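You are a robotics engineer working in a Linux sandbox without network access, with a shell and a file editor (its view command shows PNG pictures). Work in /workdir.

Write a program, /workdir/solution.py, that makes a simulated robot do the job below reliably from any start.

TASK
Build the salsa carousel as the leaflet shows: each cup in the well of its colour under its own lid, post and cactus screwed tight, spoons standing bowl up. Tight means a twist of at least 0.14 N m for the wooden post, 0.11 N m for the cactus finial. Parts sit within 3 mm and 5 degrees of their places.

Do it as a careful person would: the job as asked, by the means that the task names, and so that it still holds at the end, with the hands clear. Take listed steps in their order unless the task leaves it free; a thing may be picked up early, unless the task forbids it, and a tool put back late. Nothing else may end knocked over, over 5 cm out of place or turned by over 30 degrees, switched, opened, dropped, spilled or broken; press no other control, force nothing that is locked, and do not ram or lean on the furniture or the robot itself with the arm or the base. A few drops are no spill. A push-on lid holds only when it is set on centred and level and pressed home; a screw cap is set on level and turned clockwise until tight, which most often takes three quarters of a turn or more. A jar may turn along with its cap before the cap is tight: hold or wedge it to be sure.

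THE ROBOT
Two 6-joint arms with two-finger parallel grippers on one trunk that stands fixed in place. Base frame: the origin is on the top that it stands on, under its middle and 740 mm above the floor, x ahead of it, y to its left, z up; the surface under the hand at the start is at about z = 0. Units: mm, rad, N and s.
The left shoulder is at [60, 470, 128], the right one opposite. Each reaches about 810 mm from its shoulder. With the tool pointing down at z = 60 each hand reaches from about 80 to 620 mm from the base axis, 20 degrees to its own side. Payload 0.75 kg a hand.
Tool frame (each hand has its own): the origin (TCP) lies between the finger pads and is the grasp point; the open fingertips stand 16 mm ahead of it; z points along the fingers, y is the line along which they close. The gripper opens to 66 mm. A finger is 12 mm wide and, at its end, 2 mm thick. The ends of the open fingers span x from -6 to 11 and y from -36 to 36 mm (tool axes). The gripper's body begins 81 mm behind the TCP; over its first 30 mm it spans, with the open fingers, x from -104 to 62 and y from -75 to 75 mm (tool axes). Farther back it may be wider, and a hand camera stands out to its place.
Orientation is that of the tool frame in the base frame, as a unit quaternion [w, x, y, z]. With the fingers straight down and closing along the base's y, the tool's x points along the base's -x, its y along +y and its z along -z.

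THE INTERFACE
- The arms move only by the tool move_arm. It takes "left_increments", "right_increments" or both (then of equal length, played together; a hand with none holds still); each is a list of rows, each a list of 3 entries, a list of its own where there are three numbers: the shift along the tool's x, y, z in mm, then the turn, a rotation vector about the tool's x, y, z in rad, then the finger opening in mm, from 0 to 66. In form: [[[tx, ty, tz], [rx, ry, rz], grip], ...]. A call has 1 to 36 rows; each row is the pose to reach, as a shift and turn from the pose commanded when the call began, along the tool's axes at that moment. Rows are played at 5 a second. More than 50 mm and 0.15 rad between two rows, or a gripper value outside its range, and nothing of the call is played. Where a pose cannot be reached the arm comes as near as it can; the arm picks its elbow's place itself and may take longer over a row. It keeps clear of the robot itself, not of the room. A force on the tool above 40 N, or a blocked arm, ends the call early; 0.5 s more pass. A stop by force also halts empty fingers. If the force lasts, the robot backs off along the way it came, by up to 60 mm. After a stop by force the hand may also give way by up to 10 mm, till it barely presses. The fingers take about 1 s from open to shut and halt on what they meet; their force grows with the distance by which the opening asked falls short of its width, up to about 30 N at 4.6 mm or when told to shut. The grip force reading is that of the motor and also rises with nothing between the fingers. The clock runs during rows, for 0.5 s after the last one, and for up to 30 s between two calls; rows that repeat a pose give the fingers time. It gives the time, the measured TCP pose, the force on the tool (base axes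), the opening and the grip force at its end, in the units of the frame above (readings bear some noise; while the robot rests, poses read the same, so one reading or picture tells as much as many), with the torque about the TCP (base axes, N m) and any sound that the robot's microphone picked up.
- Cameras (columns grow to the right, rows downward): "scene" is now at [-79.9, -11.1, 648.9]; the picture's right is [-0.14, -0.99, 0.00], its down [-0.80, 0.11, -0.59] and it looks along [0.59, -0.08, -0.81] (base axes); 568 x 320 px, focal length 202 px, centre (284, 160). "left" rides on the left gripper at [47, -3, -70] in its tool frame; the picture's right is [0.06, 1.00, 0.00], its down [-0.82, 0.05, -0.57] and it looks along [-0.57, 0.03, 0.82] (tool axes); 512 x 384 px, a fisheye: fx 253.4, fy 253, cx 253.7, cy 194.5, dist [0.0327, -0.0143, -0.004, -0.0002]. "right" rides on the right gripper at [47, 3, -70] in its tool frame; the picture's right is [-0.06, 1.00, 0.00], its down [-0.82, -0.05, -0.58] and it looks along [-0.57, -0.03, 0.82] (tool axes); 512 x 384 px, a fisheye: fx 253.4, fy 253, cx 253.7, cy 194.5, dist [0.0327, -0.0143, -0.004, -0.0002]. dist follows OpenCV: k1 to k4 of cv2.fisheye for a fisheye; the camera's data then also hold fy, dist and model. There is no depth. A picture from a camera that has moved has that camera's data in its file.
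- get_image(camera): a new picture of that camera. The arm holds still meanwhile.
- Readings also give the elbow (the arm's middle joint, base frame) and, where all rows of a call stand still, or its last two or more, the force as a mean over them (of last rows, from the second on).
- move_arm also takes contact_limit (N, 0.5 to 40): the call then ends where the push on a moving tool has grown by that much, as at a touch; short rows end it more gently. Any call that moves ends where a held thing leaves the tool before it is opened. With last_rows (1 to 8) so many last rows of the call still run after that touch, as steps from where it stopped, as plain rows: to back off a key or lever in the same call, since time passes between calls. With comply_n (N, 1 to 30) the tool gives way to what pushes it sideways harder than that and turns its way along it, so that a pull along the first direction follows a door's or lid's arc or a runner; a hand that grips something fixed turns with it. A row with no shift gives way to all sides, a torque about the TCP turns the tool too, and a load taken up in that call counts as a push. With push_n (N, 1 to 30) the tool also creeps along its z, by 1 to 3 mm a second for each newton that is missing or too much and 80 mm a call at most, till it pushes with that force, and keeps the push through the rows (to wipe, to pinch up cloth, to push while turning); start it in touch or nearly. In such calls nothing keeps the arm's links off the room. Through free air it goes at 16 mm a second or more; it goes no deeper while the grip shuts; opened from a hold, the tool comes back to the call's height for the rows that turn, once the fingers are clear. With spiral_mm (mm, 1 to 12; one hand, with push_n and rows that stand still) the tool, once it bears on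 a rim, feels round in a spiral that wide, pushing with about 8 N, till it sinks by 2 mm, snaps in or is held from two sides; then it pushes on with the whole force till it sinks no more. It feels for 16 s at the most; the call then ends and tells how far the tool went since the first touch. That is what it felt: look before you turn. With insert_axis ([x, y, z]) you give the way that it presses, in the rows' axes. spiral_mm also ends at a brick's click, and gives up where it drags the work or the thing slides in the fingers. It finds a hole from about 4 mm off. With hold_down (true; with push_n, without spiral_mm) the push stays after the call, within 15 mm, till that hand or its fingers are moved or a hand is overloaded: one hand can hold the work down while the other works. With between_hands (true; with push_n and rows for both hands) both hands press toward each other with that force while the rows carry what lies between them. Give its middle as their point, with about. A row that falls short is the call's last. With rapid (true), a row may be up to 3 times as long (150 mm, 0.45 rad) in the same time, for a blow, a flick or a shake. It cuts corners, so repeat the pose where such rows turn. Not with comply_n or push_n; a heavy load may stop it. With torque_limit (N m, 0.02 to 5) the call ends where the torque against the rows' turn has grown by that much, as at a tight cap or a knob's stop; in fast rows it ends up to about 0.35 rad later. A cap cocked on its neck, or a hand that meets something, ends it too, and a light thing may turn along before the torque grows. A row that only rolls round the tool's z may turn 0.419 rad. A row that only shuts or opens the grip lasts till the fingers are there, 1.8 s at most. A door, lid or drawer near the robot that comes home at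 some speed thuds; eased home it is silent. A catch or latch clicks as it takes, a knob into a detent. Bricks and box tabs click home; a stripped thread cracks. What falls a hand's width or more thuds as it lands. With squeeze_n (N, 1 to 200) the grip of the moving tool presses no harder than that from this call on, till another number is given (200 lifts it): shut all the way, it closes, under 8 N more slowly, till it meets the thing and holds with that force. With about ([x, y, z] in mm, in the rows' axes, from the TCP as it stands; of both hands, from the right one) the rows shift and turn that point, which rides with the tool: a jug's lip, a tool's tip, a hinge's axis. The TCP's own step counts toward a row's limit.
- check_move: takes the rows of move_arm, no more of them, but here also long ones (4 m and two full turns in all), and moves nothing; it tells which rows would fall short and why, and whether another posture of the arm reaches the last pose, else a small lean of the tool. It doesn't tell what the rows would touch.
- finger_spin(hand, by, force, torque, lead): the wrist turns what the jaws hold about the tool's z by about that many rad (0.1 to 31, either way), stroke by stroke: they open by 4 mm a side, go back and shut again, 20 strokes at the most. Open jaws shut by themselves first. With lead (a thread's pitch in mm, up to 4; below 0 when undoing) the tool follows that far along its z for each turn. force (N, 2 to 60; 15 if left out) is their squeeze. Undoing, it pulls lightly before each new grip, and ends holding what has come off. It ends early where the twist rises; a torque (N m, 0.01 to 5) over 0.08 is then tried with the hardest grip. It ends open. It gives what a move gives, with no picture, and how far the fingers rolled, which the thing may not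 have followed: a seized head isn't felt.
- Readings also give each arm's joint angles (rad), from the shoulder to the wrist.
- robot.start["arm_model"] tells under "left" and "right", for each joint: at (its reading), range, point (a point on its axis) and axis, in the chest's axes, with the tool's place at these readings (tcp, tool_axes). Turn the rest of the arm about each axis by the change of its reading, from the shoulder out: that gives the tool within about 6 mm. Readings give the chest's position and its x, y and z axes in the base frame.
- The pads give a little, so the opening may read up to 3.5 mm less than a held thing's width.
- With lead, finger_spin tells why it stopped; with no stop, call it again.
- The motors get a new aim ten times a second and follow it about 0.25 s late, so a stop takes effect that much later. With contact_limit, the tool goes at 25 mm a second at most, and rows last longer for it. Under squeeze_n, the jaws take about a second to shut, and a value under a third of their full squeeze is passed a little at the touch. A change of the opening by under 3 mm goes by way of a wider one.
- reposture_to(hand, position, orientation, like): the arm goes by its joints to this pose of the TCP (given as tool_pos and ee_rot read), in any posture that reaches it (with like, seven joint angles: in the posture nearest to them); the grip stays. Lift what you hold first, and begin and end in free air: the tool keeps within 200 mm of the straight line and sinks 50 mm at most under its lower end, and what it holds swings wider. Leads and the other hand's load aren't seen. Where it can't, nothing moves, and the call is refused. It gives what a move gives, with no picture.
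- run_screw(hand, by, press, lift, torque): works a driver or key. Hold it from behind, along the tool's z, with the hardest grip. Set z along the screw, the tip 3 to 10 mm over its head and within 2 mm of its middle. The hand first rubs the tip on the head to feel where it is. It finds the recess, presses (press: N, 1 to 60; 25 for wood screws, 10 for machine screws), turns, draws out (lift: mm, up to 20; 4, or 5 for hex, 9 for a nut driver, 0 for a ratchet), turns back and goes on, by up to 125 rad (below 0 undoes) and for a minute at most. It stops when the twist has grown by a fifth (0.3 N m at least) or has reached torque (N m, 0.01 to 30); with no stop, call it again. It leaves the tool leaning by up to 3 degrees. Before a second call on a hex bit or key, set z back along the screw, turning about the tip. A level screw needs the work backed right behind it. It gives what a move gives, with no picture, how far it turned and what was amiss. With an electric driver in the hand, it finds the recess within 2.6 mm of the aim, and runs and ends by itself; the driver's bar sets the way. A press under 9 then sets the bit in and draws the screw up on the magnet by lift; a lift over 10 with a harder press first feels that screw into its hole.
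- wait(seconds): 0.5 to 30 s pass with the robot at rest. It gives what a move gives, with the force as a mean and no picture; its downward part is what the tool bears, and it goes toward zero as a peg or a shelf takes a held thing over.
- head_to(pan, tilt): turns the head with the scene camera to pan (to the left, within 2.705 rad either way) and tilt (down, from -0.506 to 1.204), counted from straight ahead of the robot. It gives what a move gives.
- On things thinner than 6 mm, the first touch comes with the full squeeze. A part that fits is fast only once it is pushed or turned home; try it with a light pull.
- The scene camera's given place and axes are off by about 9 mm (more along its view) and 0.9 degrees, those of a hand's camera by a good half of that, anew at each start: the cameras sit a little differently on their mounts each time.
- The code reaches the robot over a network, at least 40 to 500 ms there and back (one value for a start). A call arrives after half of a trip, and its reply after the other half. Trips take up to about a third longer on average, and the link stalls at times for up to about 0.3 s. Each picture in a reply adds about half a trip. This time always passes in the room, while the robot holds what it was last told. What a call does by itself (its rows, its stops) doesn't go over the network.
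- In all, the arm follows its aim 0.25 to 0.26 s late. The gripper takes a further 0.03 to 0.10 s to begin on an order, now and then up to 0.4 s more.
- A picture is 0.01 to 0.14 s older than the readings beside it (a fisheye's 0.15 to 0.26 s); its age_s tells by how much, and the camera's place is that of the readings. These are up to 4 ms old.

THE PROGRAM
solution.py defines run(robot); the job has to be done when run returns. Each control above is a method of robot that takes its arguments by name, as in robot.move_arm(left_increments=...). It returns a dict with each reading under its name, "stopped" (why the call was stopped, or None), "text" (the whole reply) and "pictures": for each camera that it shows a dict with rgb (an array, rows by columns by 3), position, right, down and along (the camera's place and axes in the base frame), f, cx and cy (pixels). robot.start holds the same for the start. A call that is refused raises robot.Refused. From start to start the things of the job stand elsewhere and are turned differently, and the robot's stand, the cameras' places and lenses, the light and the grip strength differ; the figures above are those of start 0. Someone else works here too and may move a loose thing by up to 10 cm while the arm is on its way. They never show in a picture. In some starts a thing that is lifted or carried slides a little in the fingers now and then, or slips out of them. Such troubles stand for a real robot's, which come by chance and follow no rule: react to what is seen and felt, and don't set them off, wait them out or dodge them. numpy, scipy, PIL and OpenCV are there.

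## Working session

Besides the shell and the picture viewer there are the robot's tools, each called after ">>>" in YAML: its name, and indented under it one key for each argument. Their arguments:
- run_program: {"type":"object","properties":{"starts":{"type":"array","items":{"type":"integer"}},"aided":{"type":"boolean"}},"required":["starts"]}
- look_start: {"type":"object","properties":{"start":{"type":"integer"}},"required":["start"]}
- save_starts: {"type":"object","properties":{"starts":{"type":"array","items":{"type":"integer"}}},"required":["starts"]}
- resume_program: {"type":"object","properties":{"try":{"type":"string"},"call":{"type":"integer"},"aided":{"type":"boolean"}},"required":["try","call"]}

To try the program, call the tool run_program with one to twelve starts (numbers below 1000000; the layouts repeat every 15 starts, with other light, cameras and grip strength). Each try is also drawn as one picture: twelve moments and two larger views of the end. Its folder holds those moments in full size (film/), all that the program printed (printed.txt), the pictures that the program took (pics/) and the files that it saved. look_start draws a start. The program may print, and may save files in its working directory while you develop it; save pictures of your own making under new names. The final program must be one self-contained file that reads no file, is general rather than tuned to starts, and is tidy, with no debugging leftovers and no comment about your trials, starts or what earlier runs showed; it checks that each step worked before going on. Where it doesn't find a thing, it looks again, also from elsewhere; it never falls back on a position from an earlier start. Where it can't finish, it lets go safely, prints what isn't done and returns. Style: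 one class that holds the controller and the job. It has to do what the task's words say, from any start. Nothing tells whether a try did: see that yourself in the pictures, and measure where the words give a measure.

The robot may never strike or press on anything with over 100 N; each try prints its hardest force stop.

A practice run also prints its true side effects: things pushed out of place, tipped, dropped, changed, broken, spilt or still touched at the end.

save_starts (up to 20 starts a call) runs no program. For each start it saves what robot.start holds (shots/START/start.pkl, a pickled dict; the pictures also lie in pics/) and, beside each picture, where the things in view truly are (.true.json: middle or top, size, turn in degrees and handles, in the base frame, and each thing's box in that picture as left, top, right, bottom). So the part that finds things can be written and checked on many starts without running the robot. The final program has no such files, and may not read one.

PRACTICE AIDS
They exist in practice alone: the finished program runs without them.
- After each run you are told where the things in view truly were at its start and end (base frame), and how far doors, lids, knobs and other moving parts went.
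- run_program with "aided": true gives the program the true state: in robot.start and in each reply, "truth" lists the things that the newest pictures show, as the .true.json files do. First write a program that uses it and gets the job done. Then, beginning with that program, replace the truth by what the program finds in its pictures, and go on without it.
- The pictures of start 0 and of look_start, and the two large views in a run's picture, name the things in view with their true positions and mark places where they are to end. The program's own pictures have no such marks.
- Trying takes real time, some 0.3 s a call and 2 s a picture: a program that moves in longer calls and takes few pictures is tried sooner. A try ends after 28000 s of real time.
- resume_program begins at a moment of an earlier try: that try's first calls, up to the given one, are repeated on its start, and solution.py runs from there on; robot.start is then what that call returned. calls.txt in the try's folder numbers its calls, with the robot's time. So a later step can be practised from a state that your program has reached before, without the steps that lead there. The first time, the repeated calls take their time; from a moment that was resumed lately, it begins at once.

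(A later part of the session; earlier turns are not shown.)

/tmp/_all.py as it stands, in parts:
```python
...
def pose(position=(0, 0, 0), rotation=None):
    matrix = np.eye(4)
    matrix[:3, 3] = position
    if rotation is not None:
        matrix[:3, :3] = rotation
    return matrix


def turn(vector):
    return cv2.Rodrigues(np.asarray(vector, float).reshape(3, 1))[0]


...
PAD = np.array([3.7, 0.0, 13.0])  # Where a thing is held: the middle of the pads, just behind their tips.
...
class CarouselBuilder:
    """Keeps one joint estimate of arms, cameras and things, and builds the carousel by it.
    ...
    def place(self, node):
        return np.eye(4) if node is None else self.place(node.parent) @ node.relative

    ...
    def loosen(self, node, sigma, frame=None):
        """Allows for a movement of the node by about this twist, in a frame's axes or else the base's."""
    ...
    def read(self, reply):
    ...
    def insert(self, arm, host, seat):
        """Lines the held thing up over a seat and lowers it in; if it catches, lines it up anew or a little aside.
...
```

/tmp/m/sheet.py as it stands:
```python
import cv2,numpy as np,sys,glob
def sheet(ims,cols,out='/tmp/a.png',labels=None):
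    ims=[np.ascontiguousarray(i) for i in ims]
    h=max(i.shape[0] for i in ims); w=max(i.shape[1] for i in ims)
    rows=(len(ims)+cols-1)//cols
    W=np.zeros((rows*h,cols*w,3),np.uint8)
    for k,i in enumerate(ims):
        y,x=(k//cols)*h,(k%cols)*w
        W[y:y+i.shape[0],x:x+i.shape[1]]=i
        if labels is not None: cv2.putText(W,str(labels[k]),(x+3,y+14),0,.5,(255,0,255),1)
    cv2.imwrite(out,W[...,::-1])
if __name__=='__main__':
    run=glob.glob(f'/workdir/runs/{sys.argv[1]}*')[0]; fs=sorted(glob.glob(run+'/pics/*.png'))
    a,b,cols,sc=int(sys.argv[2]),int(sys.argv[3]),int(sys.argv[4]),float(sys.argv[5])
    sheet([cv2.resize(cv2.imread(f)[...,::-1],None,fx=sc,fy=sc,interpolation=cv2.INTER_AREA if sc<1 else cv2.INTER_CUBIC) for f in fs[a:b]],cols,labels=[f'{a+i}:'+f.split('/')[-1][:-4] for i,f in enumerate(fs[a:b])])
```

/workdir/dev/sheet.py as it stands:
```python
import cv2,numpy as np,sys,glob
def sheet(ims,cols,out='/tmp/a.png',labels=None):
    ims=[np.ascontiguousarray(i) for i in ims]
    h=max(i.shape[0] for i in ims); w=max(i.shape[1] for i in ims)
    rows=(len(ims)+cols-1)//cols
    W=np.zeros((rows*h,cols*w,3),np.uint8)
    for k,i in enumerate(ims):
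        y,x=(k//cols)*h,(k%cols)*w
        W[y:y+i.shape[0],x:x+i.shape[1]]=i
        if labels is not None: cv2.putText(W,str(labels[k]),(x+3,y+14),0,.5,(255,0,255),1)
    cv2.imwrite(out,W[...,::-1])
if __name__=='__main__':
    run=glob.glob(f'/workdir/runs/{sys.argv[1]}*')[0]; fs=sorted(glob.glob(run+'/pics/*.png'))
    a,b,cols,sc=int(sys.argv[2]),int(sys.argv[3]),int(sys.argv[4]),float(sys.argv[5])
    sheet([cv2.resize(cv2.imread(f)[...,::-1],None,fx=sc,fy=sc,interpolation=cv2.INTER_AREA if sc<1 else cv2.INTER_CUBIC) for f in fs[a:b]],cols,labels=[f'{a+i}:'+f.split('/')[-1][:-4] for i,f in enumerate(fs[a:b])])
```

```bash
cd /workdir/dev; cat t_re3.py; cat devwrap.py | head -120; ls ../runs | tail -14
```

```text
from lib import *
import re,ast
np.set_printoptions(precision=1,suppress=True,floatmode='fixed')
name=sys.argv[1]; V=len(sys.argv)>2 and sys.argv[2]=='v'
for run in sys.argv[2+V:]:
    run='023_start'+run+'/'; D=rundir(run); T=open(D+'dev.txt').read()
    m=re.search(r'\[(\d+)\] PLAN '+name,T)
    if not m: continue
    n0=int(m[1]); P={n:p for n,c,p,l in pictures(run)}; R={e[0]:e[3] for e in loadlog(run) if e[1]=='move_arm'}; H={e[0]:e[3]['held'] for e in loadlog(run) if e[1]=='play'}
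    b=CarouselBuilder.__new__(CarouselBuilder); b.__dict__.update(pickle.load(open(D+f'ck_{n0:04d}.pkl','rb')))
    fresh={d['name']:d for d in inventory()}
    for k,t in b.things.items():
        if t.seat is not None: t.seat=min(fresh[k]['seats'],key=lambda x:abs(x-t.seat).sum())
        t.__dict__.update(fresh[k])
    th=b.things[name]; host=b.things[th.host]; seat=th.seats[0]; out=[]
    if name=='cactus': b.put(host,host.parent,host.seat,[.15,.15,.3,.002,.002,.1]); host.confirmed=True
    notes=[]; acc=b.accept
    def accept(node,camera,fit,floor):
        m=twist_between(b.place(node),fit.pose); acc(node,camera,fit,floor)
        if node.name in('post','cactus'): notes.append(f'{node.name}:{fit.share:.2f}/{np.linalg.norm(m[:3]):.1f}/{np.linalg.norm(m[3:5])*57:.1f}')
    b.accept=accept; done=False
    for l in T.split('\n'):
        if not l.startswith('['): continue
        n=int(l[1:l.index(']')]); w=l.split()
        if n<=n0: continue
        if w[1]=='play':
            arm=b.arms['lr'.index(w[2])]
            if H[n] and not arm.held:
                b.attach(th,arm); arm.held=th; arm.family=SimpleNamespace(width=10); b.loosen(th,[1,1,.5,.02,.03,.02],arm.relative@pose(PAD)); b.loosen(arm,[.3,.3,1,.003,.003,.001])
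            if arm.held and not H[n]:
                near=np.linalg.norm(b.offset(th,host,seat)[0])<25; b.attach(th,host if near else None); b.loosen(th,[1,1,2.5,.02,.02,.02]); arm.held=None; done=near
            pre=b.offset(th,host,seat)[0]; b.read(R[n])
        elif w[1]=='look':
            arm=b.arms[w[2]=='right']; wanted=[b.things[x] for x in ast.literal_eval(l[l.index(' [')+1:l.index('] ',l.index(' ['))+1])]
            b.robot=SimpleNamespace(get_image=lambda camera:{'pictures':{camera:loadrgb(P[n])}}); notes.clear()
            b.check_hold(arm,*wanted[1:]) if arm.held else b.look(arm,*wanted)
            if V: print(n,notes,th.seen,(inverse(arm.relative)@b.place(th))[:3,3],np.degrees((inverse(arm.relative)@b.place(th))[:2,2])); cv2.imwrite(f'/tmp/o{n}.png',overlay(b,arm.view)[...,::-1])
            if done: out.append(f'after {b.offset(th,host,seat)[0]}'); break
        elif w[1]=='LOWERED':
            o=b.offset(th,host,seat)[0]; a=np.cross(arm.relative[:3,1],UP); y=arm.relative[:3,1]
            if abs(o[2])<25: out.append(f'({pre@a:.1f},{pre@y:.1f})>({o@a:.1f},{o@y:.1f}) {o[2]:.1f}')
            if hasattr(b,'after_bump'): b.after_bump(arm,o-pre)
        elif 'left the tool' in l: break
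    print(run[9:],' | '.join(out),flush=True)


# ======== DEV ONLY ========
import pickle, time, os, traceback, json
np.set_printoptions(precision=1, suppress=True, linewidth=200)
TRUE = {'turntable': 'wooden turntable', 'foot': 'carousel foot', 'ring': 'glide ring', 'collar': 'brass collar', 'post': 'wooden post', 'cactus': 'cactus finial'}
for c in WELL_COLOURS: TRUE[c + ' cup'] = c + ' salsa cup'; TRUE[c + ' lid'] = c + ' cup lid'
DEG = np.array([1, 1, 1, 57.3, 57.3, 57.3])
class Spy:
    def __init__(s, robot, n=0):
        s.robot, s.start, s.Refused, s.n, s.log, s.truth, s.f, s.reply = robot, robot.start, robot.Refused, n, [], {}, open('dev.txt', 'w', 1), None
    def say(s, *a): print(f'[{s.n}]', *a, file=s.f)
    def __getattr__(s, name):
        def call(**k):
            s.n += 1
            try: r = getattr(s.robot, name)(**k)
            except s.Refused as e: s.say('REFUSED', name, e); raise
            s.log.append((s.n, name, k, {a: ({c: {x: y for x, y in p.items() if x != 'rgb'} for c, p in b.items()} if a == 'pictures' else b) for a, b in r.items()}))
            if name != 'get_image': s.reply = r
            t = r.get('truth')
            if t is not None: s.truth = {x['name']: x for x in (t['things'] if isinstance(t, dict) else t)}
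            extra = [l for l in r['text'].split('\n') if not l.startswith(('t:', 'left_', 'right_', 'chest', 'head', 'left joints', 'right joints'))]
            if name != 'get_image' and (extra or r['stopped']): s.say('TEXT', name, r['stopped'], extra)
            return r
        return call
def overlay(b, view, z=1.5):
    im = cv2.resize(np.clip(view.rgb, 0, 255).astype(np.uint8), None, fx=z, fy=z, interpolation=cv2.INTER_CUBIC)
    bl = cv2.resize(view.blind.astype(np.uint8), im.shape[1::-1], interpolation=cv2.INTER_NEAREST) > 0; im[bl, 2] = im[bl, 2] // 2 + 60
    view.pose = b.place(view.camera)
    for t in b.things.values():
        if not t.found or (t.seen is None and view.dist is not None): continue
        w = b.place(t); e = body_edges(view, t.body, w, b.scene(but=[t])); col = {True: (0, 255, 0), False: (255, 0, 0), None: (255, 0, 255)}[t.seen]
        for u in project(view, apply(w, e.points)): cv2.circle(im, (int(((u[0] + .5) * z - .5) * 16), int(((u[1] + .5) * z - .5) * 16)), 10, col, -1, cv2.LINE_AA, 4)
    return im
class Dev(CarouselBuilder):
    def say(s, *a): s.robot.say(*a)
    def accept(s, node, camera, fit, floor):
        m = twist_between(s.place(node), fit.pose); r = super().accept(node, camera, fit, floor)
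        s.notes = getattr(s, 'notes', []) + [f'{node.name}:{fit.share:.2f}/{np.linalg.norm(m[:3]):.1f}/{np.linalg.norm(m[3:])*57:.1f}']
        return r
    def look(s, arm, *wanted):
        s.notes = []; r = super().look(arm, *wanted)
        os.makedirs('ov', exist_ok=True); cv2.imwrite(f'ov/{s.robot.n:04d}.jpg', overlay(s, arm.view)[..., ::-1])
        s.robot.log.append((s.robot.n, 'look', arm.name, dict(tool=arm.relative, width=arm.width, camera=s.place(arm.camera), held=arm.held and arm.held.name, things={n: (s.place(t), t.seen) for n, t in s.things.items() if t.found})))
        tr = ''
        for t in wanted:
            x = s.robot.truth.get(TRUE.get(t.name))
            if x: tr += f" {t.name} err {apply(s.place(t), t.body.middle) - x['centre']} tilt {x['tilt']}/{np.degrees(np.arccos(min(1,s.place(t)[2,2]))):.1f}"
        tr += ' yaws ' + str([s.robot.truth.get(TRUE[n], {}).get('yaw') for n in ('foot', 'turntable', 'post', 'cactus')])
        s.say('look', arm.name, [t.name for t in wanted], r, ' '.join(s.notes), 'FAIL:' + ','.join(n for n, t in s.things.items() if t.seen is False), tr)
        return r
    def play(s, arm, path, opening=None, rests=1, free=True, **o):
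        q0, s0 = arm.joints, arm.sense; r = super().play(arm, path, opening, rests, free, **o)
        goal = path[-1] if len(path) else q0
        m = twist_between(forward(arm.chain, goal, arm.error)[0], arm.relative) * DEG
        s.robot.log.append((s.robot.n, 'play', arm.name, dict(q0=q0, s0=s0, goal=goal, q=arm.joints, cmd=arm.command, sense=arm.sense, free=free, held=arm.held and arm.held.name, n=len(path))))
        s.say('  play', arm.name[0], len(path), 'at', arm.relative[:3, 3], 'miss', m, 'w', arm.width, 'F', np.array(r[arm.name + '_force']), 'Tz', r[arm.name + '_wrist_torque'][2], '' if free else 'contact', 'j5', round(np.degrees(arm.joints[5]), 1), round(np.degrees(arm.command[5]), 1))
        return r
    def best_grasp(s, thing, *a):
        t = time.process_time(); p = super().best_grasp(thing, *a)
        s.say('PLAN', thing.name, p and (p.arm.name, round(float(p.cost), 1), round(np.degrees(np.arccos(min(1, -p.grasp[2, 2]))))), 'cpu', round(time.process_time() - t, 1)); return p
    def lower(s, arm, host, seat):
        r = super().lower(arm, host, seat); o = s.offset(arm.held, host, seat); s.say('LOWERED', arm.held.name, o[0], round(np.degrees(o[1]), 1)); return r
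    def sits(s, thing, seat):
        r = super().sits(thing, seat); o = s.offset(thing, s.things[thing.host], seat); abs(o[0]).max() < 20 and s.say('SITS', thing.name, r, o[0], round(np.degrees(o[1]), 1)); return r
    def search(s, view, thing, *a, **k):
        r = super().search(view, thing, *a, **k); s.say('search', view.camera.name, thing.name, r, s.place(thing)[:3, 3], round(s.place(thing)[2, 2], 1))
        return r
    def survey(s):
        super().survey(); os.makedirs('ov', exist_ok=True); cv2.imwrite(f'ov/{s.robot.n:04d}.jpg', overlay(s, s.photograph())[..., ::-1])
    def persist(s, step):
        def logged():
            if s.setbacks >= 7: raise KeyError('dev: enough setbacks')
            try: return step()
            except (RuntimeError, ValueError, cv2.error, s.robot.Refused) as e: s.say('SETBACK', repr(e), ' < '.join(f.name for f in traceback.extract_tb(e.__traceback__)[::-1][:6])); raise
        r = super().persist(logged); s.checkpoint('left ' + str(len(s.undone())))
        if STOP(s): raise KeyError('dev: stop')
        return r
    def prepare(s):
        if RESUME is None: super().prepare()
    def inspect(s): s.say('INSPECT'); return super().inspect()
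    def make_room(s, t, *a): s.say('MAKE ROOM', t.name, a); return super().make_room(t, *a)
    def study(s, t, p): s.say('STUDY', t.name, p); r = super().study(t, p); s.say('STUDIED', r, s.middle(t), round(lean_of(s.place(t)))); return r
    def caught(s, a): r = super().caught(a); s.say('CAUGHT', r); return r
    def shove(s, t): s.say('SHOVE', t.name); r = super().shove(t); s.say('SHOVED', r); return r
    def rescue(s, t, d): s.say('RESCUE', t.name, d); r = super().rescue(t, d); s.say('RESCUED', r); return r
    def lose(s, t): s.say('LOSE', t.name); return super().lose(t)
    def recover(s):
        try: return super().recover()
        except (RuntimeError, s.robot.Refused) as e: s.say('SETBACK in recover', e, ' < '.join(f.name for f in traceback.extract_tb(e.__traceback__)[::-1][:5])); raise
    def stroke(s, a, d, t): r = super().stroke(a, d, t); s.say('STROKE', round(d), r); return r
    def settle(s, t, seat): o = s.offset(t, s.things[t.host], seat); s.say('SETTLE', t.name, o[0], round(np.degrees(o[1]), 1)); return super().settle(t, seat)
    def crank(s, d): s.say('CRANK', round(d)); return super().crank(d)
    def set_aside(s, t, g=None): s.say('ASIDE', t.name); return super().set_aside(t, g)
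    def checkpoint(s, label):
        d = {k: v for k, v in s.__dict__.items() if k != 'robot'}
        for a in s.arms: a.view = None
        pickle.dump(d, open(f'ck_{s.robot.n:04d}.pkl', 'wb')); s.say('CHECKPOINT', label, 't', s.robot.reply and s.robot.reply['t'], 'cpu', round(time.process_time()), 'wall', round(time.time() - T0))
T0 = time.time(); STOP = lambda b: False
def dev_start(robot, resume=None):
    if resume is None: return Dev(Spy(robot))
    b = Dev.__new__(Dev); b.__dict__.update(pickle.load(open(resume, 'rb'))); b.robot = Spy(robot, int(resume[-8:-4]))
    fresh = {d['name']: d for d in inventory()}; b.__dict__.setdefault('unchecked', False); b.__dict__.setdefault('clock', 0)
    for n, t in b.things.items():
        if t.seat is not None: t.seat = min(fresh[n]['seats'], key=lambda x: abs(x - t.seat).sum())
        t.__dict__.update(fresh[n]); t.__dict__.setdefault('astray', False); t.__dict__.setdefault('turned', False)
    return b
def run(robot):
    global RESUME
    if robot.start['t'] < 1: RESUME = None
    b = dev_start(robot, RESUME)
    try: b.build()
    except Exception: b.say(traceback.format_exc()); print(traceback.format_exc()[-200:])
    finally: pickle.dump(b.robot.log, open('log.pkl', 'wb'))
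021_start97
022_start88
023_start102
023_start103
023_start105
023_start118
023_start120
023_start133
023_start135
023_start148
023_start150
023_start163
023_start98
023_start99
```

```bash
cd /workdir/dev; cat mock.py | head -150
```

```text
"""Dry run of the planning on the surveyed layouts, with a flawless robot."""
from lib import *
import traceback,io,contextlib
LAY=pickle.load(open('/workdir/dev/layouts.pkl','rb')); ST=pickle.load(open('/workdir/shots/1/start.pkl','rb'))
class Mock(CarouselBuilder):
    def __init__(s,lay):
        super().__init__(SimpleNamespace(start=ST,Refused=KeyError)); s.notes=[]; s.rows=0
        for n,t in s.things.items():
            if t in s.spoons: s.put(t,s.things['rack'],RACK_HOLES[s.spoons.index(t)],np.zeros(6))
            else: s.put(t,None,lay[n],np.zeros(6))
            t.confirmed=True
        for a in s.arms: a.joints=a.expected=a.command=s.parking(a); a.relative=forward(a.chain,a.joints)[0]
    def play(s,arm,path,opening=None,rests=1,free=True,slack=False,**o):
        if opening is not None: arm.opening=min(opening,66); arm.width=arm.opening or (arm.family.width if arm.family else 0)
        s.rows+=len(path)+rests+2.5
        if len(path):
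            assert abs(np.diff([arm.joints,*path],axis=0)).max()<.6,'jump'
            arm.joints=arm.expected=path[-1]; arm.relative=forward(arm.chain,arm.joints)[0]
        return {'stopped':None}
    def look(s,arm,*w):
        for t in w: t.seen=t.confirmed=True
        return True
    def tie(s,*a): pass
    def attach(s,n,p): w=s.place(n); n.parent,n.relative=p,inverse(s.place(p))@w
    def relax(s,arm): pass
    def lower(s,arm,host,seat): s.slide(arm,s.over(arm,host,seat,0),step=3); return 0
    def pick(s,p): s.notes.append(f"{p.thing.name.replace(' ','')[:2]+p.thing.name[-3:]}:{p.arm.name[0]}{np.degrees(np.arccos(min(1,-p.grasp[2,2]))):.0f}/{p.cost:.1f}"); super().pick(p)
    def crank(s,d): s.notes.append(f'CRANK{d:.0f}'); super().crank(d)
    def set_aside(s,t,g=None): s.notes.append('ASIDE' if g else 'CLEAR'); return super().set_aside(t,g)
    def plan_sweep(s,t,f,m):
        p=super().plan_sweep(t,f,m); s.notes.append('('+(f"{t.name[:4]} {p.arm.name[0]}{np.degrees(np.arccos(min(1,-p.grasp[2,2]))):.0f}/{p.cost:.1f}" if p else 'none')+')'); return p
    def persist(s,step,*a):
        def logged(*a):
            try: return step(*a)
            except RuntimeError as e: s.notes.append('!!'+'<'.join(f.name for f in traceback.extract_tb(e.__traceback__)[::-1][:4])); raise
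        return super().persist(logged,*a)
    def tighten(s,t):
        p=s.plan_sweep(t,t.screw_grips,[spin(-d,s.place(t)[:3,3]) for d in range(30,181,30)])
        if p is None: raise RuntimeError('no screw grasp')
        s.reach_for(p); s.withdraw(p.arm); t.tight=True
def dry(k,lay,hook=None):
    b=Mock(lay); t0=time.time(); out=io.StringIO()
    try:
        with contextlib.redirect_stdout(out):
            while b.undone() or b.unchecked:
                if not b.persist(b.advance): raise RuntimeError
                if hook and hook(b): break
        r='OK'
    except RuntimeError as e: r='FAILED'
    except Exception: r=traceback.format_exc()
    print(k,r,round(time.time()-t0),'s cpu',round(b.rows/5),'s;',' '.join(b.notes),sorted(set(out.getvalue().split('\n')[:-1])),flush=True); return b
if __name__=='__main__':
    for k in map(int,sys.argv[1:]): dry(k,LAY[k])
```

```bash
cd /workdir/dev; grep -n "PLAN post" ../runs/023_start133/dev.txt | head -3; n=$(grep -m1 "PLAN post" ../runs/023_start133/dev.txt | sed 's/^\[\([0-9]*\)\].*/\1/'); awk -F'[][]' -v A=$n '$2>=A && $2<=A+62' ../runs/023_start133/dev.txt | sed 's/yaws.*//; s/Tz.*j5/j5/' | sed 's/ red cup.*post:/ post:/' | cut -c1-200; time python3 t_re3.py post v 133 | cut -c1-160
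```

```text
375:[304] PLAN post ('left', 0.9, 0) cpu 0.2
461:[374] PLAN post None cpu 0.2
463:[374] PLAN post None cpu 0.1
[304] look right ['red lid'] True turntable:0.77/0.2/0.5 green lid:1.00/0.7/0.4 yellow lid:1.00/0.2/0.2 yellow cup:1.00/0.1/0.3 red cup:0.90/0.4/0.2 red lid:1.00/1.6/0.5 FAIL:  red lid err [-5.2  7.5 
[304] SITS red lid True [ 0.9  1.1 -1.3] 0.4
[304] SETTLE red lid [ 0.9  1.1 -1.3] 0.4
[304] CHECKPOINT left 6 t 712.5 cpu 51 wall 941
[304] PLAN post ('left', 0.9, 0) cpu 0.2
[305]   play r 34 at [ 328.7 -469.9  253.7] miss [-1.3  0.3  3.8  2.4 -1.5  0. ] w 24.0 F [ 7.3 -0.5  2.3] j5 -5.1 -3.6
[306]   play l 12 at [539.9 437.1 129.6] miss [ 1.2 -2.7 -1.4 -0.2  0.3  0.1] w 42.3 F [-11.    0.6  -2.2] j5 5.0 5.5
[307] look left ['post'] True post:0.98/1.2/0.1 FAIL:  
[308]   play l 5 at [537.7 438.8  93.5] miss [-0.8 -1.4 -1.5  0.2  0.2 -0.2] w 42.3 F [ 1.6 -0.3  2.2] j5 4.8 5.0
[309] look left ['post'] True post:0.95/1.6/0.2 FAIL:  
[310]   play l 9 at [538.9 439.5  72.6] miss [ 0.4 -0.8  1.5 -0.1  0.1 -0.1] w 42.3 F [ 1.  -0.6  3.3] j5 4.6 4.9
[311]   play l 10 at [538.7 440.7  71.6] miss [ 0.3  0.4  0.6  0.1 -0.3  0.3] w 42.3 F [2.4 0.2 4.9] j5 5.0 5.2
[312] look left ['post'] True post:0.91/1.3/0.4 FAIL:  
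[313]   play l 0 at [538.4 440.8  69.2] miss [-0.6  0.4 -1.9  0.1  0.2 -0. ] w 22.8 F [-3.3  0.1  3.9] j5 4.9 5.2
[314]   play l 8 at [539.1 441.4  99. ] miss [ 0.7  0.5 -0.3  0.1 -0.1  0.1] w 22.8 F [ 0.9 -0.5 -7.8] j5 5.0 5.0
[315] look left ['post'] True post:0.87/1.0/0.4 FAIL:  
[316]   play l 30 at [146.8 137.  172.6] miss [ 3.   3.   4.4 -0.4 -1.1 -0.1] w 22.8 F [-0.1 -0.8  4. ] j5 2.4 2.3
[317] look left ['post', 'turntable'] True turntable:0.79/0.3/0.2 post:0.88/1.3/0.8 red lid:0.96/0.2/0.1 yellow lid:0.97/0.7/0.3 red cup:1.00/0.7/0.7 green cup:0.67/0.1/0.2 blue cup:0.77/0.5/0.5 colla
[318]   play l 7 at [143.7 133.5 156.7] miss [-0.5  0.2 -0.3 -0.4 -0.3 -0.1] w 22.8 F [ 0.4 -0.9  3.9] j5 2.3 2.1
[319] look left ['post'] True turntable:0.80/0.4/0.1 post:0.78/1.2/0.2 red lid:1.00/0.3/0.3 yellow lid:0.99/0.6/0.3 red cup:0.69/0.3/0.2 blue cup:0.70/0.3/0.5 green cup:0.67/0.2/0.2 collar:0.80/0.2/0.
[320]   play l 5 at [143.5 131.8 147.5] miss [-1.  -1.   0.3  0.2  0.3  0. ] w 22.8 F [-0.2 -0.8  4.9] j5 2.2 2.1
[321]   play l 10 at [145.6 133.1 147.6] miss [ 1.2  0.3  0.4 -0.1 -0.1 -0. ] w 22.8 F [ 0.2 -0.4  3.5] j5 2.0 2.1
[322]   play l 12 at [143.7 132.3 147.4] miss [-0.8 -0.4  0.2  0.2  0.3  0.2] w 22.8 F [ 0.5 -1.8  7.5] j5 2.3 2.4
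[323]   play l 12 at [144.7 133.2 147.5] miss [ 0.3  0.4  0.2 -0.  -0.3 -0.1] w 22.8 F [-1.6  1.1  5.3] j5 2.3 2.1
[324]   play l 6 at [145.9 128.1 146.3] miss [ 1.5 -4.7  8.9 -1.7 -0.4 -0.1] w 22.8 F [ 1.3 -4.4 17.8] j5 2.1 2.0
[324] LOWERED post [ 2.  -6.6 14. ] 1.7
[325]   play l 8 at [146.8 128.1 157.3] miss [ 0.8 -0.  -1.  -0.1 -0.  -0.1] w 22.8 F [ 0.5 -2.6 -5.7] j5 1.9 1.9
[325] CAUGHT False
[326]   play l 3 at [144.8 132.5 166.3] miss [ 0.3 -0.3  0.  -0.4  0.1  0.2] w 22.8 F [ 0.6 -0.3 -6.1] j5 2.1 2.2
[327] look left ['post', 'turntable'] True turntable:0.76/0.3/0.2 red lid:0.96/0.1/0.2 yellow lid:0.96/0.6/0.3 post:0.50/4.2/0.9 FAIL:  turntable err [-4.2  6.4  0.3] tilt 0/0.1 
[328]   play l 4 at [145.4 129.9 156.9] miss [-0.2  0.3 -0.4  0.6 -0.1  0.1] w 22.8 F [-1.  -0.1  3.2] j5 2.1 1.6
[329] look left ['post'] False turntable:0.72/0.5/0.2 red lid:1.00/0.2/0.2 yellow lid:0.96/0.4/0.5 red cup:0.84/0.2/0.2 blue cup:0.76/0.4/0.4 green cup:0.67/0.1/0.2 green lid:1.00/0.1/0.1 collar:0.69/
[330]   play l 5 at [145.3 129.6 148.2] miss [-0.2 -0.1 -0.1  0.1 -0.1 -0.3] w 22.8 F [-1.4 -0.6  3.7] j5 1.7 1.3
[331]   play l 6 at [146.7 125.7 146.4] miss [ 1.2 -4.   8.2 -1.7 -0.3  0.1] w 22.8 F [ 0.7 -5.1 18.2] j5 1.7 1.6
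[331] LOWERED post [ 1.5 -5.9 12.9] 1.7
[332]   play l 8 at [146.5 124.9 158.5] miss [-0.2 -0.9  0.  -0.3  0.1 -0.2] w 22.8 F [ 0.1 -2.1 -5.7] j5 1.5 1.3
[332] CAUGHT False
[333]   play l 4 at [145.5 128.9 167.5] miss [ 0.  -0.7  0.2 -0.6  0.  -0.1] w 22.8 F [ 0.4 -0.1 -6.4] j5 1.6 1.6
[334] look left ['post', 'turntable'] True turntable:0.74/0.5/0.2 post:0.72/9.3/8.9 red lid:0.96/0.2/0.1 yellow lid:0.94/0.3/0.2 red cup:0.85/0.7/0.7 blue cup:0.69/0.4/0.5 green cup:0.73/0.1/0.2 green
[335]   play l 5 at [145.7 131.  154.8] miss [ 0.2  1.  -0.1  0.4 -0.   0.2] w 22.8 F [ 2.5 -9.5  1. ] j5 2.3 2.0
[336] look left ['post'] True turntable:0.76/0.3/0.2 post:0.79/0.4/0.6 red lid:1.00/0.3/0.1 yellow lid:1.00/0.1/0.3 green cup:0.64/0.3/0.1 blue cup:0.84/0.3/0.3 green lid:1.00/0.1/0.1 collar:0.77/0.2/
[337]   play l 5 at [144.9 130.1 146.7] miss [-0.5 -0.3  1.  -0.   0.1 -0.3] w 22.8 F [ 1.5 -8.7  2.2] j5 1.6 1.5
[338]   play l 6 at [146.4 125.5 145.2] miss [ 0.9 -4.8  8.5 -1.8 -0.3  0. ] w 22.8 F [-0.6 -3.3 15.6] j5 1.9 2.0
[338] LOWERED post [ 1.2 -6.9 14.4] 1.8
[339]   play l 8 at [146.9 125.1 156.1] miss [ 0.5 -0.4 -1.1 -0.   0.1  0. ] w 22.8 F [ 0.  -1.  -7.2] j5 1.8 1.8
[339] CAUGHT False
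[340]   play l 4 at [145.7 131.9 163.8] miss [ 0.7 -0.2 -0.8 -0.5 -0.1  0. ] w 22.8 F [ 2.1 -2.3 -4.8] j5 1.9 2.0
[341] look left ['post', 'turntable'] True turntable:0.76/0.4/0.2 post:0.58/4.8/2.3 red lid:1.00/0.2/0.0 yellow lid:1.00/0.1/0.1 green cup:0.73/0.4/0.1 blue cup:0.73/0.2/0.3 green lid:1.00/0.2/0.2 col
[342]   play l 4 at [145.7 131.4 155.8] miss [0.3 0.8 0.  0.6 0.1 0.2] w 22.8 F [ 3.  -9.6  0.3] j5 2.2 2.1
[343] look left ['post'] True turntable:0.76/0.2/0.1 post:0.58/0.5/0.3 red lid:1.00/0.2/0.1 yellow lid:1.00/0.1/0.2 green cup:0.68/0.3/0.1 blue cup:0.79/0.3/0.3 green lid:1.00/0.2/0.1 collar:0.69/0.1/
[344]   play l 5 at [145.8 129.7 146.9] miss [ 0.3 -0.8 -0.  -0.2 -0.  -0. ] w 22.8 F [-0.3 -0.7  3.4] j5 1.9 1.6
[345]   play l 10 at [145.  130.6 147.1] miss [-0.5  0.1  0.1 -0.1  0.1  0. ] w 22.8 F [ 1.4 -0.3  5.6] j5 1.9 1.9
[346]   play l 6 at [146.4 125.4 145.7] miss [ 0.9 -5.1  8.6 -1.8 -0.3  0. ] w 22.8 F [ 1.9 -4.4 16.9] j5 1.9 1.9
[346] LOWERED post [ 1.2 -7.2 13.5] 1.8
[347]   play l 8 at [146.9 125.3 157.2] miss [ 0.5 -0.1 -0.5 -0.1  0.1  0.3] w 22.8 F [-0.1 -2.1 -5.7] j5 2.0 1.9
[347] CAUGHT False
[348]   play l 4 at [146.8 130.2 165.7] miss [ 1.3 -0.3 -0.3 -0.4 -0.1  0.4] w 22.8 F [ 0.3 -1.9 -6.3] j5 2.2 1.9
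[349] look left ['post', 'turntable'] True turntable:0.74/0.1/0.1 post:0.69/8.2/4.1 red lid:1.00/0.2/0.0 yellow lid:1.00/0.1/0.1 green cup:0.76/0.4/0.0 blue cup:0.77/0.3/0.4 green lid:1.00/0.2/0.2 col
[350]   play l 5 at [144.1 132.6 153.6] miss [-1.1  1.4  0.2  0.4  0.1 -0.3] w 22.8 F [ 3.1 -9.5  1.5] j5 2.3 2.2
[351] look left ['post'] True turntable:0.80/0.2/0.2 post:0.69/1.0/2.5 red lid:1.00/0.2/0.1 yellow lid:1.00/0.1/0.3 green cup:0.70/0.3/0.1 blue cup:0.84/0.2/0.4 green lid:1.00/0.1/0.0 collar:0.56/0.3/
[352]   play l 5 at [144.6 131.3 146.6] miss [-0.4 -1.1  2.  -0.2 -0.1 -0.4] w 22.8 F [ 0.9 -7.3  3. ] j5 2.3 2.5
[353]   play l 9 at [145.5 131.4 146.8] miss [ 0.5 -1.   2.2 -0.2 -0.1 -0. ] w 22.8 F [-0.4  0.7 10.9] j5 2.6 2.8
[354]   play l 11 at [145.4 130.9 147. ] miss [ 0.4 -1.5  2.3 -0.6  0.   0.3] w 22.8 F [ 0.1 -1.3 12.8] j5 2.9 2.8
[355]   play l 11 at [145.2 131.6 147. ] miss [ 0.2 -0.8  2.3 -0.5 -0.3 -0.5] w 22.8 F [ 0.7 -3.2 15.6] j5 2.1 2.5
[356]   play l 6 at [146.3 128.6 145.9] miss [ 1.3 -3.7  9.  -1.7 -0.4  0.4] w 22.8 F [ 1.1  1.4 21.3] j5 3.1 3.0
[356] LOWERED post [ 1.7 -5.7 16. ] 1.7
[357]   play l 8 at [145.3 131.5 149.6] miss [-1.   2.8 -8.3  1.5  0.3  0.2] w 22.8 F [ 0.9 -0.1 -5.9] j5 3.5 3.4
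[357] CAUGHT True
[358]   play l 2 at [145.3 131.5 149.7] miss [ 0.   0.   0.1 -0.1  0.2  0.6] w 22.8 F [ 0.5  0.6 -1.3] j5 4.1 3.9
[359]   play l 0 at [145.1 131.5 149.6] miss [-0.2  0.  -0.1  0.   0.1  0. ] w 32.7 F [-0.4  0.7 -0.4] j5 4.1 3.9
[360]   play l 9 at [139.8 151.9 198.9] miss [-0.7  2.5 -7.8  1.3  0.3 -0.3] w 32.7 F [ 0.1 -2.4 -5.2] j5 3.7 3.7
[361] look left ['post'] False turntable:0.79/0.2/0.2 red lid:1.00/0.1/0.1 yellow lid:1.00/0.2/0.3 green cup:0.57/0.1/0.1 blue cup:0.81/0.3/0.3 green lid:1.00/0.3/0.0 blue lid:1.00/0.6/0.2 collar:0.84
[362]   play l 6 at [142.6 139.  276.5] miss [ 0.1 -0.4 -0.1  0.2 -0.   0.4] w 65.9 F [-1.5  8.8 -5.8] j5 -12.7 -13.2
[363] look left ['post'] False red lid:1.00/0.2/0.0 yellow lid:1.00/0.2/0.0 green lid:1.00/0.3/0.1 FAIL:post  
[363] LOSE post
[363] search left post False [142.4 139.1  85.1] 1.0
[363] SETBACK RuntimeError('the post does not sit in its place') confirm < fit < advance < logged
[364]   play l 5 at [142.3 139.5 210.6] miss [-0.2  0.2  0.5 -0.3 -0.2 -0.2] w 65.9 F [ 1.6 -9.7  3.8] j5 -13.3 -13.7
[365] search left post False [142.4 139.1  85.1] 1.0
[365] STUDY post [142.4 139.3 126.6]
[366]   play l 6 at [143.1  87.  189.8] miss [ 0.6 -1.  -1.2  0.   0.1 -0.1] w 65.9 F [-1.7 12.3 -3.9] j5 -10.6 -10.6
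307 ['post:0.96/1.1/0.2'] True [  4.5   4.1 130.1] [ 0.3 -0.3]
309 ['post:0.96/1.0/0.3'] True [ 2.8  1.2 94.0] [0.1 0.2]
312 ['post:0.92/0.5/0.1'] True [ 4.1 -0.2 72.3] [-0.3  0.1]
315 ['post:0.90/0.8/0.4'] True [ 3.6 -0.4 70.9] [-0.4  0.3]
317 ['post:0.92/0.5/0.0'] True [ 3.9 -0.4 70.7] [-0.4  0.3]
319 ['post:0.81/0.5/0.3'] True [ 3.9 -0.4 70.3] [-0.2  0.3]
327 ['post:0.64/5.5/2.7'] True [ 9.2 -0.1 70.6] [-3.4  0.1]
329 ['post:0.77/2.5/2.7'] True [10.7 -0.2 68.9] [-5.8  0.1]
334 ['post:0.61/4.1/0.4'] True [14.3  0.1 70.1] [-6.4 -0.2]
336 ['post:0.55/1.5/0.9'] True [15.6  0.3 70.7] [-7.2 -0.5]
341 ['post:0.59/9.0/8.5'] True [21.1  0.7 69.1] [-12.3  -1.0]
343 ['post:0.69/1.1/1.4'] True [21.8  0.6 68.2] [-13.5  -0.9]
349 ['post:0.72/6.9/7.0'] True [27.9  0.5 65.5] [-19.7  -0.8]
351 ['post:0.72/0.6/0.6'] True [28.2  0.4 65.0] [-20.2  -0.7]
361 [] False [ 20.7   0.3 119.2] [-19.0  -0.6]
133/ (0.6,0.9)>(7.9,0.4) 10.9 | (-2.3,-0.1)>(3.9,-0.2) 12.3 | (3.7,-0.6)>(10.8,-0.5) 7.8 | (0.4,-0.3)>(7.9,-0.4) 9.2 | (1.1,0.5)>(5.6,0.5) 10.1 | after [ 0.3 -0
real	0m6.914s
user	0m6.686s
sys	0m0.129s
```

```bash
cd /workdir/dev; cat lib.py | head -30; cat > /tmp/v1.py <<'E'
import sys
sys.path.insert(0,'/workdir/dev')
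from lib import *
MODE=sys.argv.pop(1)
def after_bump(s,arm,shift):
    pad=arm.relative@pose(PAD); th=arm.held
    if MODE=='p':
        lever=s.place(th)[:3,3]-pad[:3,3]; way=np.cross(pad[:3,1],lever)
        ang=-0.7*(shift*[1,1,0])@way/(way@way)
        th.relative=pose(PAD,turn([0,ang,0]))@pose(-PAD)@th.relative
    s.loosen(th,[.5,0,.5,0,.06,0],pad)
CarouselBuilder.after_bump=after_bump
exec(open('/workdir/dev/t_re3.py').read())
E
python3 /tmp/v1.py l post v 133 | cut -c1-160 | tail -11; python3 /tmp/v1.py p post v 133 | cut -c1-160 | tail -11
```

```text
import os,pickle,glob,time,json,sys
os.environ.setdefault('OMP_NUM_THREADS','1'); os.environ.setdefault('OPENBLAS_NUM_THREADS','1')
_d=os.path.dirname(os.path.abspath(__file__))
def source(): return ''.join(open(f).read() for f in sorted(glob.glob(_d+'/p[0-9]_*.py')))
open('/tmp/_all.py','w').write(source())
exec(compile(source(),'/tmp/_all.py','exec'))
from sheet import sheet
np.set_printoptions(precision=2,suppress=True,linewidth=200)
def Rq(q): return Rotation.from_quat([q[1],q[2],q[3],q[0]]).as_matrix()
def loadlog(run): return pickle.load(open(glob.glob(f'/workdir/runs/{run}'+('' if run.endswith('/') else '*/')+'log.pkl')[0],'rb'))
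TRUE={'turntable':'wooden turntable','foot':'carousel foot','ring':'glide ring','collar':'brass collar'}
for c in WELL_COLOURS: TRUE[c+' cup']=c+' salsa cup'; TRUE[c+' lid']=c+' cup lid'
def overlay(b,view,z=1.5):
    im=cv2.resize(np.clip(view.rgb,0,255).astype(np.uint8),None,fx=z,fy=z,interpolation=cv2.INTER_CUBIC)
    bl=cv2.resize(view.blind.astype(np.uint8),im.shape[1::-1],interpolation=cv2.INTER_NEAREST)>0; im[bl]=im[bl]//2+np.array([0,0,60],np.uint8)
    view.pose=b.place(view.camera)
    for t in b.things.values():
        if not t.found: continue
        w=b.place(t); e=body_edges(view,t.body,w,b.scene(but=[t])); col={True:(0,255,0),False:(255,0,0),None:(255,0,255)}[getattr(t,'seen',None)]
        for u in project(view,apply(w,e.points)): cv2.circle(im,(int(((u[0]+.5)*z-.5)*16),int(((u[1]+.5)*z-.5)*16)),12,col,-1,cv2.LINE_AA,4)
    return im
def rundir(run): return glob.glob(f'/workdir/runs/{run}'+('' if run.endswith('/') else '*/'))[0]
def pictures(run):
    """(call, camera, picture, last readings) of a dev run."""
    L=loadlog(run); fs=[f for f in sorted(glob.glob(rundir(run)+'pics/*.png'),key=lambda f:int(os.path.basename(f).split('_')[0])) if not os.path.basename(f).startswith('000')]; out=[]; last=None
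    fs=fs[len(fs)-sum(e[1]=='get_image' for e in L):]
    for e in L:
        if e[1]=='get_image':
            c=e[2]['camera']; p=dict(e[3]['pictures'][c]); f=fs[len(out)]; assert c in f; p['file']=f; out.append((e[0],c,p,last))
        elif e[1] in('move_arm','head_to','wait','finger_spin'): last=e[3]
319 ['post:0.81/0.5/0.3'] True [ 3.9 -0.4 70.3] [-0.2  0.3]
327 ['post:0.72/7.1/6.7'] True [10.8 -0.2 69.6] [-6.9  0.2]
329 ['post:0.89/0.4/0.1'] True [11.0 -0.2 69.3] [-7.0  0.2]
334 ['post:0.75/6.6/7.0'] True [17.5  0.0 68.1] [-13.8   0.0]
336 ['post:0.95/0.2/0.1'] True [17.6  0.1 68.1] [-13.9  -0.0]
341 ['post:0.82/7.0/5.5'] True [23.8  0.2 65.7] [-19.4  -0.2]
343 ['post:0.92/1.1/1.7'] True [24.6  0.1 65.0] [-20.8  -0.1]
349 ['post:0.80/6.4/5.4'] True [30.3  0.1 62.4] [-25.9  -0.1]
351 ['post:0.92/0.9/1.9'] True [31.1 -0.0 61.9] [-27.4   0.1]
361 [] False [ 23.7  -0.1 116.1] [-26.2   0.2]
133/ (0.6,0.9)>(7.9,0.4) 10.9 | (-2.6,-0.1)>(3.6,-0.2) 11.9 | (1.4,-0.7)>(8.5,-0.7) 10.0 | (-3.0,-0.7)>(4.5,-0.8) 11.6 | (-2.7,0.2)>(1.9,0.1) 12.1 | after [-1.1
319 ['post:0.81/0.5/0.3'] True [ 3.9 -0.4 70.3] [-0.2  0.3]
327 ['post:0.91/2.2/2.1'] True [11.0 -0.2 69.6] [-7.3  0.2]
329 ['post:0.88/0.3/0.1'] True [11.0 -0.2 69.5] [-7.2  0.2]
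334 ['post:0.96/2.4/2.7'] True [17.6 -0.0 68.1] [-14.1   0.1]
336 ['post:0.95/0.1/0.1'] True [17.6  0.1 68.1] [-14.0  -0.0]
341 ['post:0.93/2.6/3.0'] True [24.8  0.1 65.7] [-21.5   0.0]
343 ['post:0.93/0.0/0.2'] True [24.8  0.1 65.7] [-21.6   0.0]
349 ['post:0.92/2.2/2.1'] True [31.3  0.0 62.3] [-28.2   0.2]
351 ['post:0.93/0.1/0.2'] True [31.2  0.0 62.2] [-28.1   0.2]
361 [] False [ 26.5  -0.1 114.9] [-29.7   0.3]
133/ (0.6,0.9)>(7.9,0.4) 10.9 | (-2.7,-0.1)>(3.6,-0.2) 11.7 | (1.4,-0.7)>(8.4,-0.7) 10.0 | (-3.1,-0.7)>(4.4,-0.8) 11.0 | (-2.7,0.2)>(1.8,0.1) 11.7 | after [-2.0
```

```bash
cd /workdir/dev; (timeout 280 python3 /tmp/v1.py l post 98 99 102 103 105 118 120 135 148 150 163 > /tmp/post.txt &); timeout 280 python3 /tmp/v1.py l cactus 98 99 102 103 105 118 120 135 148 150 163 | cut -c1-260; sleep 3; cut -c1-260 /tmp/post.txt
```

```text
98/ (0.6,-0.1)>(0.8,-0.2) 5.9 | after [-0.1  0.1  5.7]
99/ (1.3,0.2)>(1.6,0.3) 6.0 | after [ 0.4 -0.2  5.9]
102/ (-1.0,-0.5)>(0.2,0.4) 8.3 | (-0.3,0.0)>(-0.2,-0.3) 5.9 | after [-0.9  2.8  5.9]
103/ (0.7,0.4)>(1.0,-0.4) 8.8 | (0.8,-0.4)>(0.9,-0.8) 8.8 | (3.3,-0.1)>(2.3,-0.0) 8.9 | (1.0,0.0)>(1.1,-0.3) 8.7 | (-1.1,0.1)>(-1.4,0.2) 5.9 | after [-0.8  0.2  5.3]
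105/ (0.4,-0.3)>(0.4,-0.8) 8.5 | (0.1,0.3)>(1.1,-0.8) 6.9 | (0.5,-0.4)>(0.4,-0.7) 8.6 | (2.7,0.5)>(2.6,-0.1) 8.3 | (1.1,0.3)>(1.1,-0.1) 8.2 | (-1.9,0.0)>(-1.9,-0.1) 5.1 | after [-1.0 -0.6  4.2]
98/ (-0.0,0.1)>(0.9,-0.0) 5.1 | after [-0.1 -0.2  5.9]
99/ (1.4,-0.3)>(0.9,-0.3) 4.9 | after [-0.2 -0.1  5.8]
102/ (-0.7,0.2)>(-1.4,0.6) 4.8 | after [ 0.1 -0.9  6.0]
103/ (-1.2,0.6)>(-0.3,0.5) 4.3 | after [0.1 0.2 6.2]
105/ (-0.6,-0.4)>(-0.0,-0.4) 4.6 | after [-0.4 -0.0  6.0]
118/ (-1.1,0.1)>(1.4,0.2) 3.3 | after [0.1 0.0 6.3]
120/ (-0.5,-0.4)>(1.6,-0.2) 3.4 | after [-0.2 -0.2  5.2]
135/ (-1.0,-0.1)>(-0.3,-0.1) 5.2 | after [-0.0  0.3  6.1]
148/ (-0.3,0.9)>(1.2,0.6) 4.1 | after [ 0.2 -0.2  6.1]
150/ (-1.0,0.4)>(0.5,0.3) 4.6 | after [0.2 0.1 6.1]
163/ (-0.1,0.3)>(-1.4,0.2) 5.2 | after [0.0 0.2 6.3]Traceback (most recent call last):
  File "/tmp/v1.py", line 13, in <module>
    exec(open('/workdir/dev/t_re3.py').read())
    ~~~~^^^^^^^^^^^^^^^^^^^^^^^^^^^^^^^^^^^^^^
  File "<string>", line 36, in <module>
  File "/tmp/_all.py", line 1630, in check_hold
    raise RuntimeError(f"the {arm.held.name} has slipped out of the fingers")
RuntimeError: the cactus has slipped out of the fingers
```

```bash
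cd /workdir/dev; sed -n 1,381p p2_vision.py | grep -n "^def " ; sed -n '/^def match_template/,/^def /p' p2_vision.py; sed -n '/^def fit_pose/,/^def /p' p2_vision.py; sed -n '/^def cactus_body/,/^def \|^[A-Z]/p' p1_shapes.py
```

```text
11:def tint(rgb):
20:def make_view(picture):
31:def fisheye_stretch(dist, angle):
36:def project(view, points):
45:def rays(view, pixels):
54:def at_height(view, pixels, height):
59:def on_table(points):
63:def pixel_grid(left, top, columns, rows, step):
67:def visible(view, pixels):
74:def blind_out(view, points, margin, spared=0):
84:def develop(view):
105:def off_table(view, point):
110:def hit_piece(piece, origin, directions):
133:def cast(view, sights, scene):
156:def line_points(start, end, step):
161:def piece_contour(piece, eye, step):
180:def edge_normals(view, points, tangents):
186:def body_edges(view, body, where, others):
209:def edge_strength(slope, contrast):
218:def seek_edges(view, pixels, edges, reach):
237:def pixel_jacobian(view, points, about):
244:def best_shift(view, pixels, edges, spread):
256:def fit_pose(view, find_edges, where, spread, coarse=(7,)):
291:def likeness(tints, colour):
298:def colour_spots(view, colour, size, height, count):
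309:def match_template(view, scene, reach):
335:def tester(view, scene, centre, radius, count):
355:def fills(view, scene, body, where):
361:def explain(views, scene, body, centre, dice):
def match_template(view, scene, reach):
    """Slides a drawing of the scene over the picture, up to reach mm. Gives the best score and shift."""
    body, where = scene[0]
    centre = apply(where, body.middle)
    corners = project(view, np.vstack([apply(place, shape.points) for shape, place in scene]))
    step = max(1, int(np.ptp(corners, axis=0).max() / 30))
    if step > 14:
        return 0.0, np.zeros(3)
    left, top = np.floor(corners.min(0)) - 5 * step
    columns, rows = (np.ptp(corners, axis=0) / step).astype(int) + 11
    sights = rays(view, pixel_grid(left - step / 4, top - step / 4, 2 * columns, 2 * rows, step / 2))
    material, owner, _ = cast(view, sights, scene)
    drawing = cv2.GaussianBlur(cv2.resize(TINTS[material], (columns, rows), interpolation=cv2.INTER_AREA), (0, 0), 0.6)
    support = sum(cv2.dilate((owner[::2, ::2] >= 0).astype(np.float32), np.ones((size, size))) for size in (5, 11)) / 2
    slack = int(np.clip(reach * view.focal[0] / np.linalg.norm(centre - view.pose[:3, 3]) / step, 2, 40))
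    fine = pixel_grid(left - (slack + 0.25) * step, top - (slack + 0.25) * step,
                      2 * (columns + 2 * slack), 2 * (rows + 2 * slack), step / 2).astype(np.float32)
    patch, shown = (cv2.resize(layer, None, fx=0.5, fy=0.5, interpolation=cv2.INTER_AREA) for layer in (
        cv2.remap(view.tint, fine, None, cv2.INTER_LINEAR), visible(view, fine).astype(np.float32)))
    energy = (cv2.matchTemplate((patch ** 2).sum(2) * shown, support, cv2.TM_CCORR)
              + cv2.matchTemplate(0.4 + 0.6 * shown, (drawing ** 2).sum(2), cv2.TM_CCORR))
    score = 2 * cv2.matchTemplate(patch * shown[..., None], drawing, cv2.TM_CCORR) / (energy + 1e-6)
    _, best, _, spot = cv2.minMaxLoc(score)
    return best, at_height(view, project(view, centre) + (np.array(spot) - slack) * step, centre[2]) - centre


def tester(view, scene, centre, radius, count):
def fit_pose(view, find_edges, where, spread, coarse=(7,)):
    """Fits a pose, known to within this covariance of its twist, to the edges in the picture.

    Gives the pose, the information that the picture holds on it, and the share of edges that showed.
    """
    first, edges, prior = where, find_edges(where), np.linalg.inv(spread)
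    result = SimpleNamespace(pose=where, information=None, share=0.0)
    if len(edges.points) < 12:
        return result
    pixels, jacobian = pixel_jacobian(view, apply(where, edges.points), where[:3, 3])
    mean = jacobian.mean(0)
    blur, reaches = mean @ spread @ mean.T + 0.25 * np.eye(2), (4, 2.5, 2)
    if blur.diagonal().max() > 3:
        where = twisted(where, spread @ mean.T @ np.linalg.solve(blur, best_shift(view, pixels, edges, blur)))
        reaches = (*coarse, *reaches)
    for reach in reaches:
        if reach > 2 and where is not first:
            edges = find_edges(where)
        if len(edges.points) < 12:
            return result
        pixels = project(view, apply(where, edges.points))
        offsets, strength = seek_edges(view, pixels, edges, reach)
        target, trust = pixels + offsets[:, None] * edges.normals, np.clip(strength / 3 - 1, 0, 1)
        for scale in (reach / 2, reach / 3, reach / 4):
            pixels, jacobian = pixel_jacobian(view, apply(where, edges.points), where[:3, 3])
            jacobian = np.einsum("na,nak->nk", edges.normals, jacobian)
            miss = ((target - pixels) * edges.normals).sum(1)
            weight = trust / (1 + (miss / scale) ** 2) / (2 * scale) ** 2
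            information, pull = jacobian.T @ (jacobian * weight[:, None]), jacobian.T @ (weight * miss)
            step = np.linalg.solve(information + prior, pull - prior @ twist_between(first, where))
            where = twisted(where, step)
    return SimpleNamespace(pose=where, information=information, pull=pull - information @ step,
                           share=np.mean((trust > 0.5) & (abs(miss) < 1.2)))


def likeness(tints, colour):
def cactus_body(high_side):
    """The arm on one side is a little higher than the other; a side of zero gives the mean of both."""
    def stem(radius, low, high, x):
        return lathe([(0, low, "green"), (radius, low), (radius, high - 2), (radius - 0.6, high - 0.6),
                      (radius - 2, high), (0, high)], (x, 0, 0))

    pieces = [lathe([(3, 6, "hole"), (3, 0, "brass"), (10.9, 0, "bronze"), (10.9, 11.4, "brass"), (7.8, 11.4)]),
              stem(7.8, 11.4, 61.4, 0)]
    for side in (-1, 1):
        elbow, tip = 29.5 + 3 * side * high_side, 52.6 + 2.6 * side * high_side
        pieces += [rod(5, 0, 14.8, "green", elbow * UP, turn([0, side * np.pi / 2, 0])),
                   rod(5, -1.5, 9.6, "green", (13.3 * side, 0, elbow), turn([0, side * np.pi / 4, 0])),
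                   stem(5, elbow + 4.2, tip, 19 * side)]
    return make_body(*pieces)


def leaflet_body():
```

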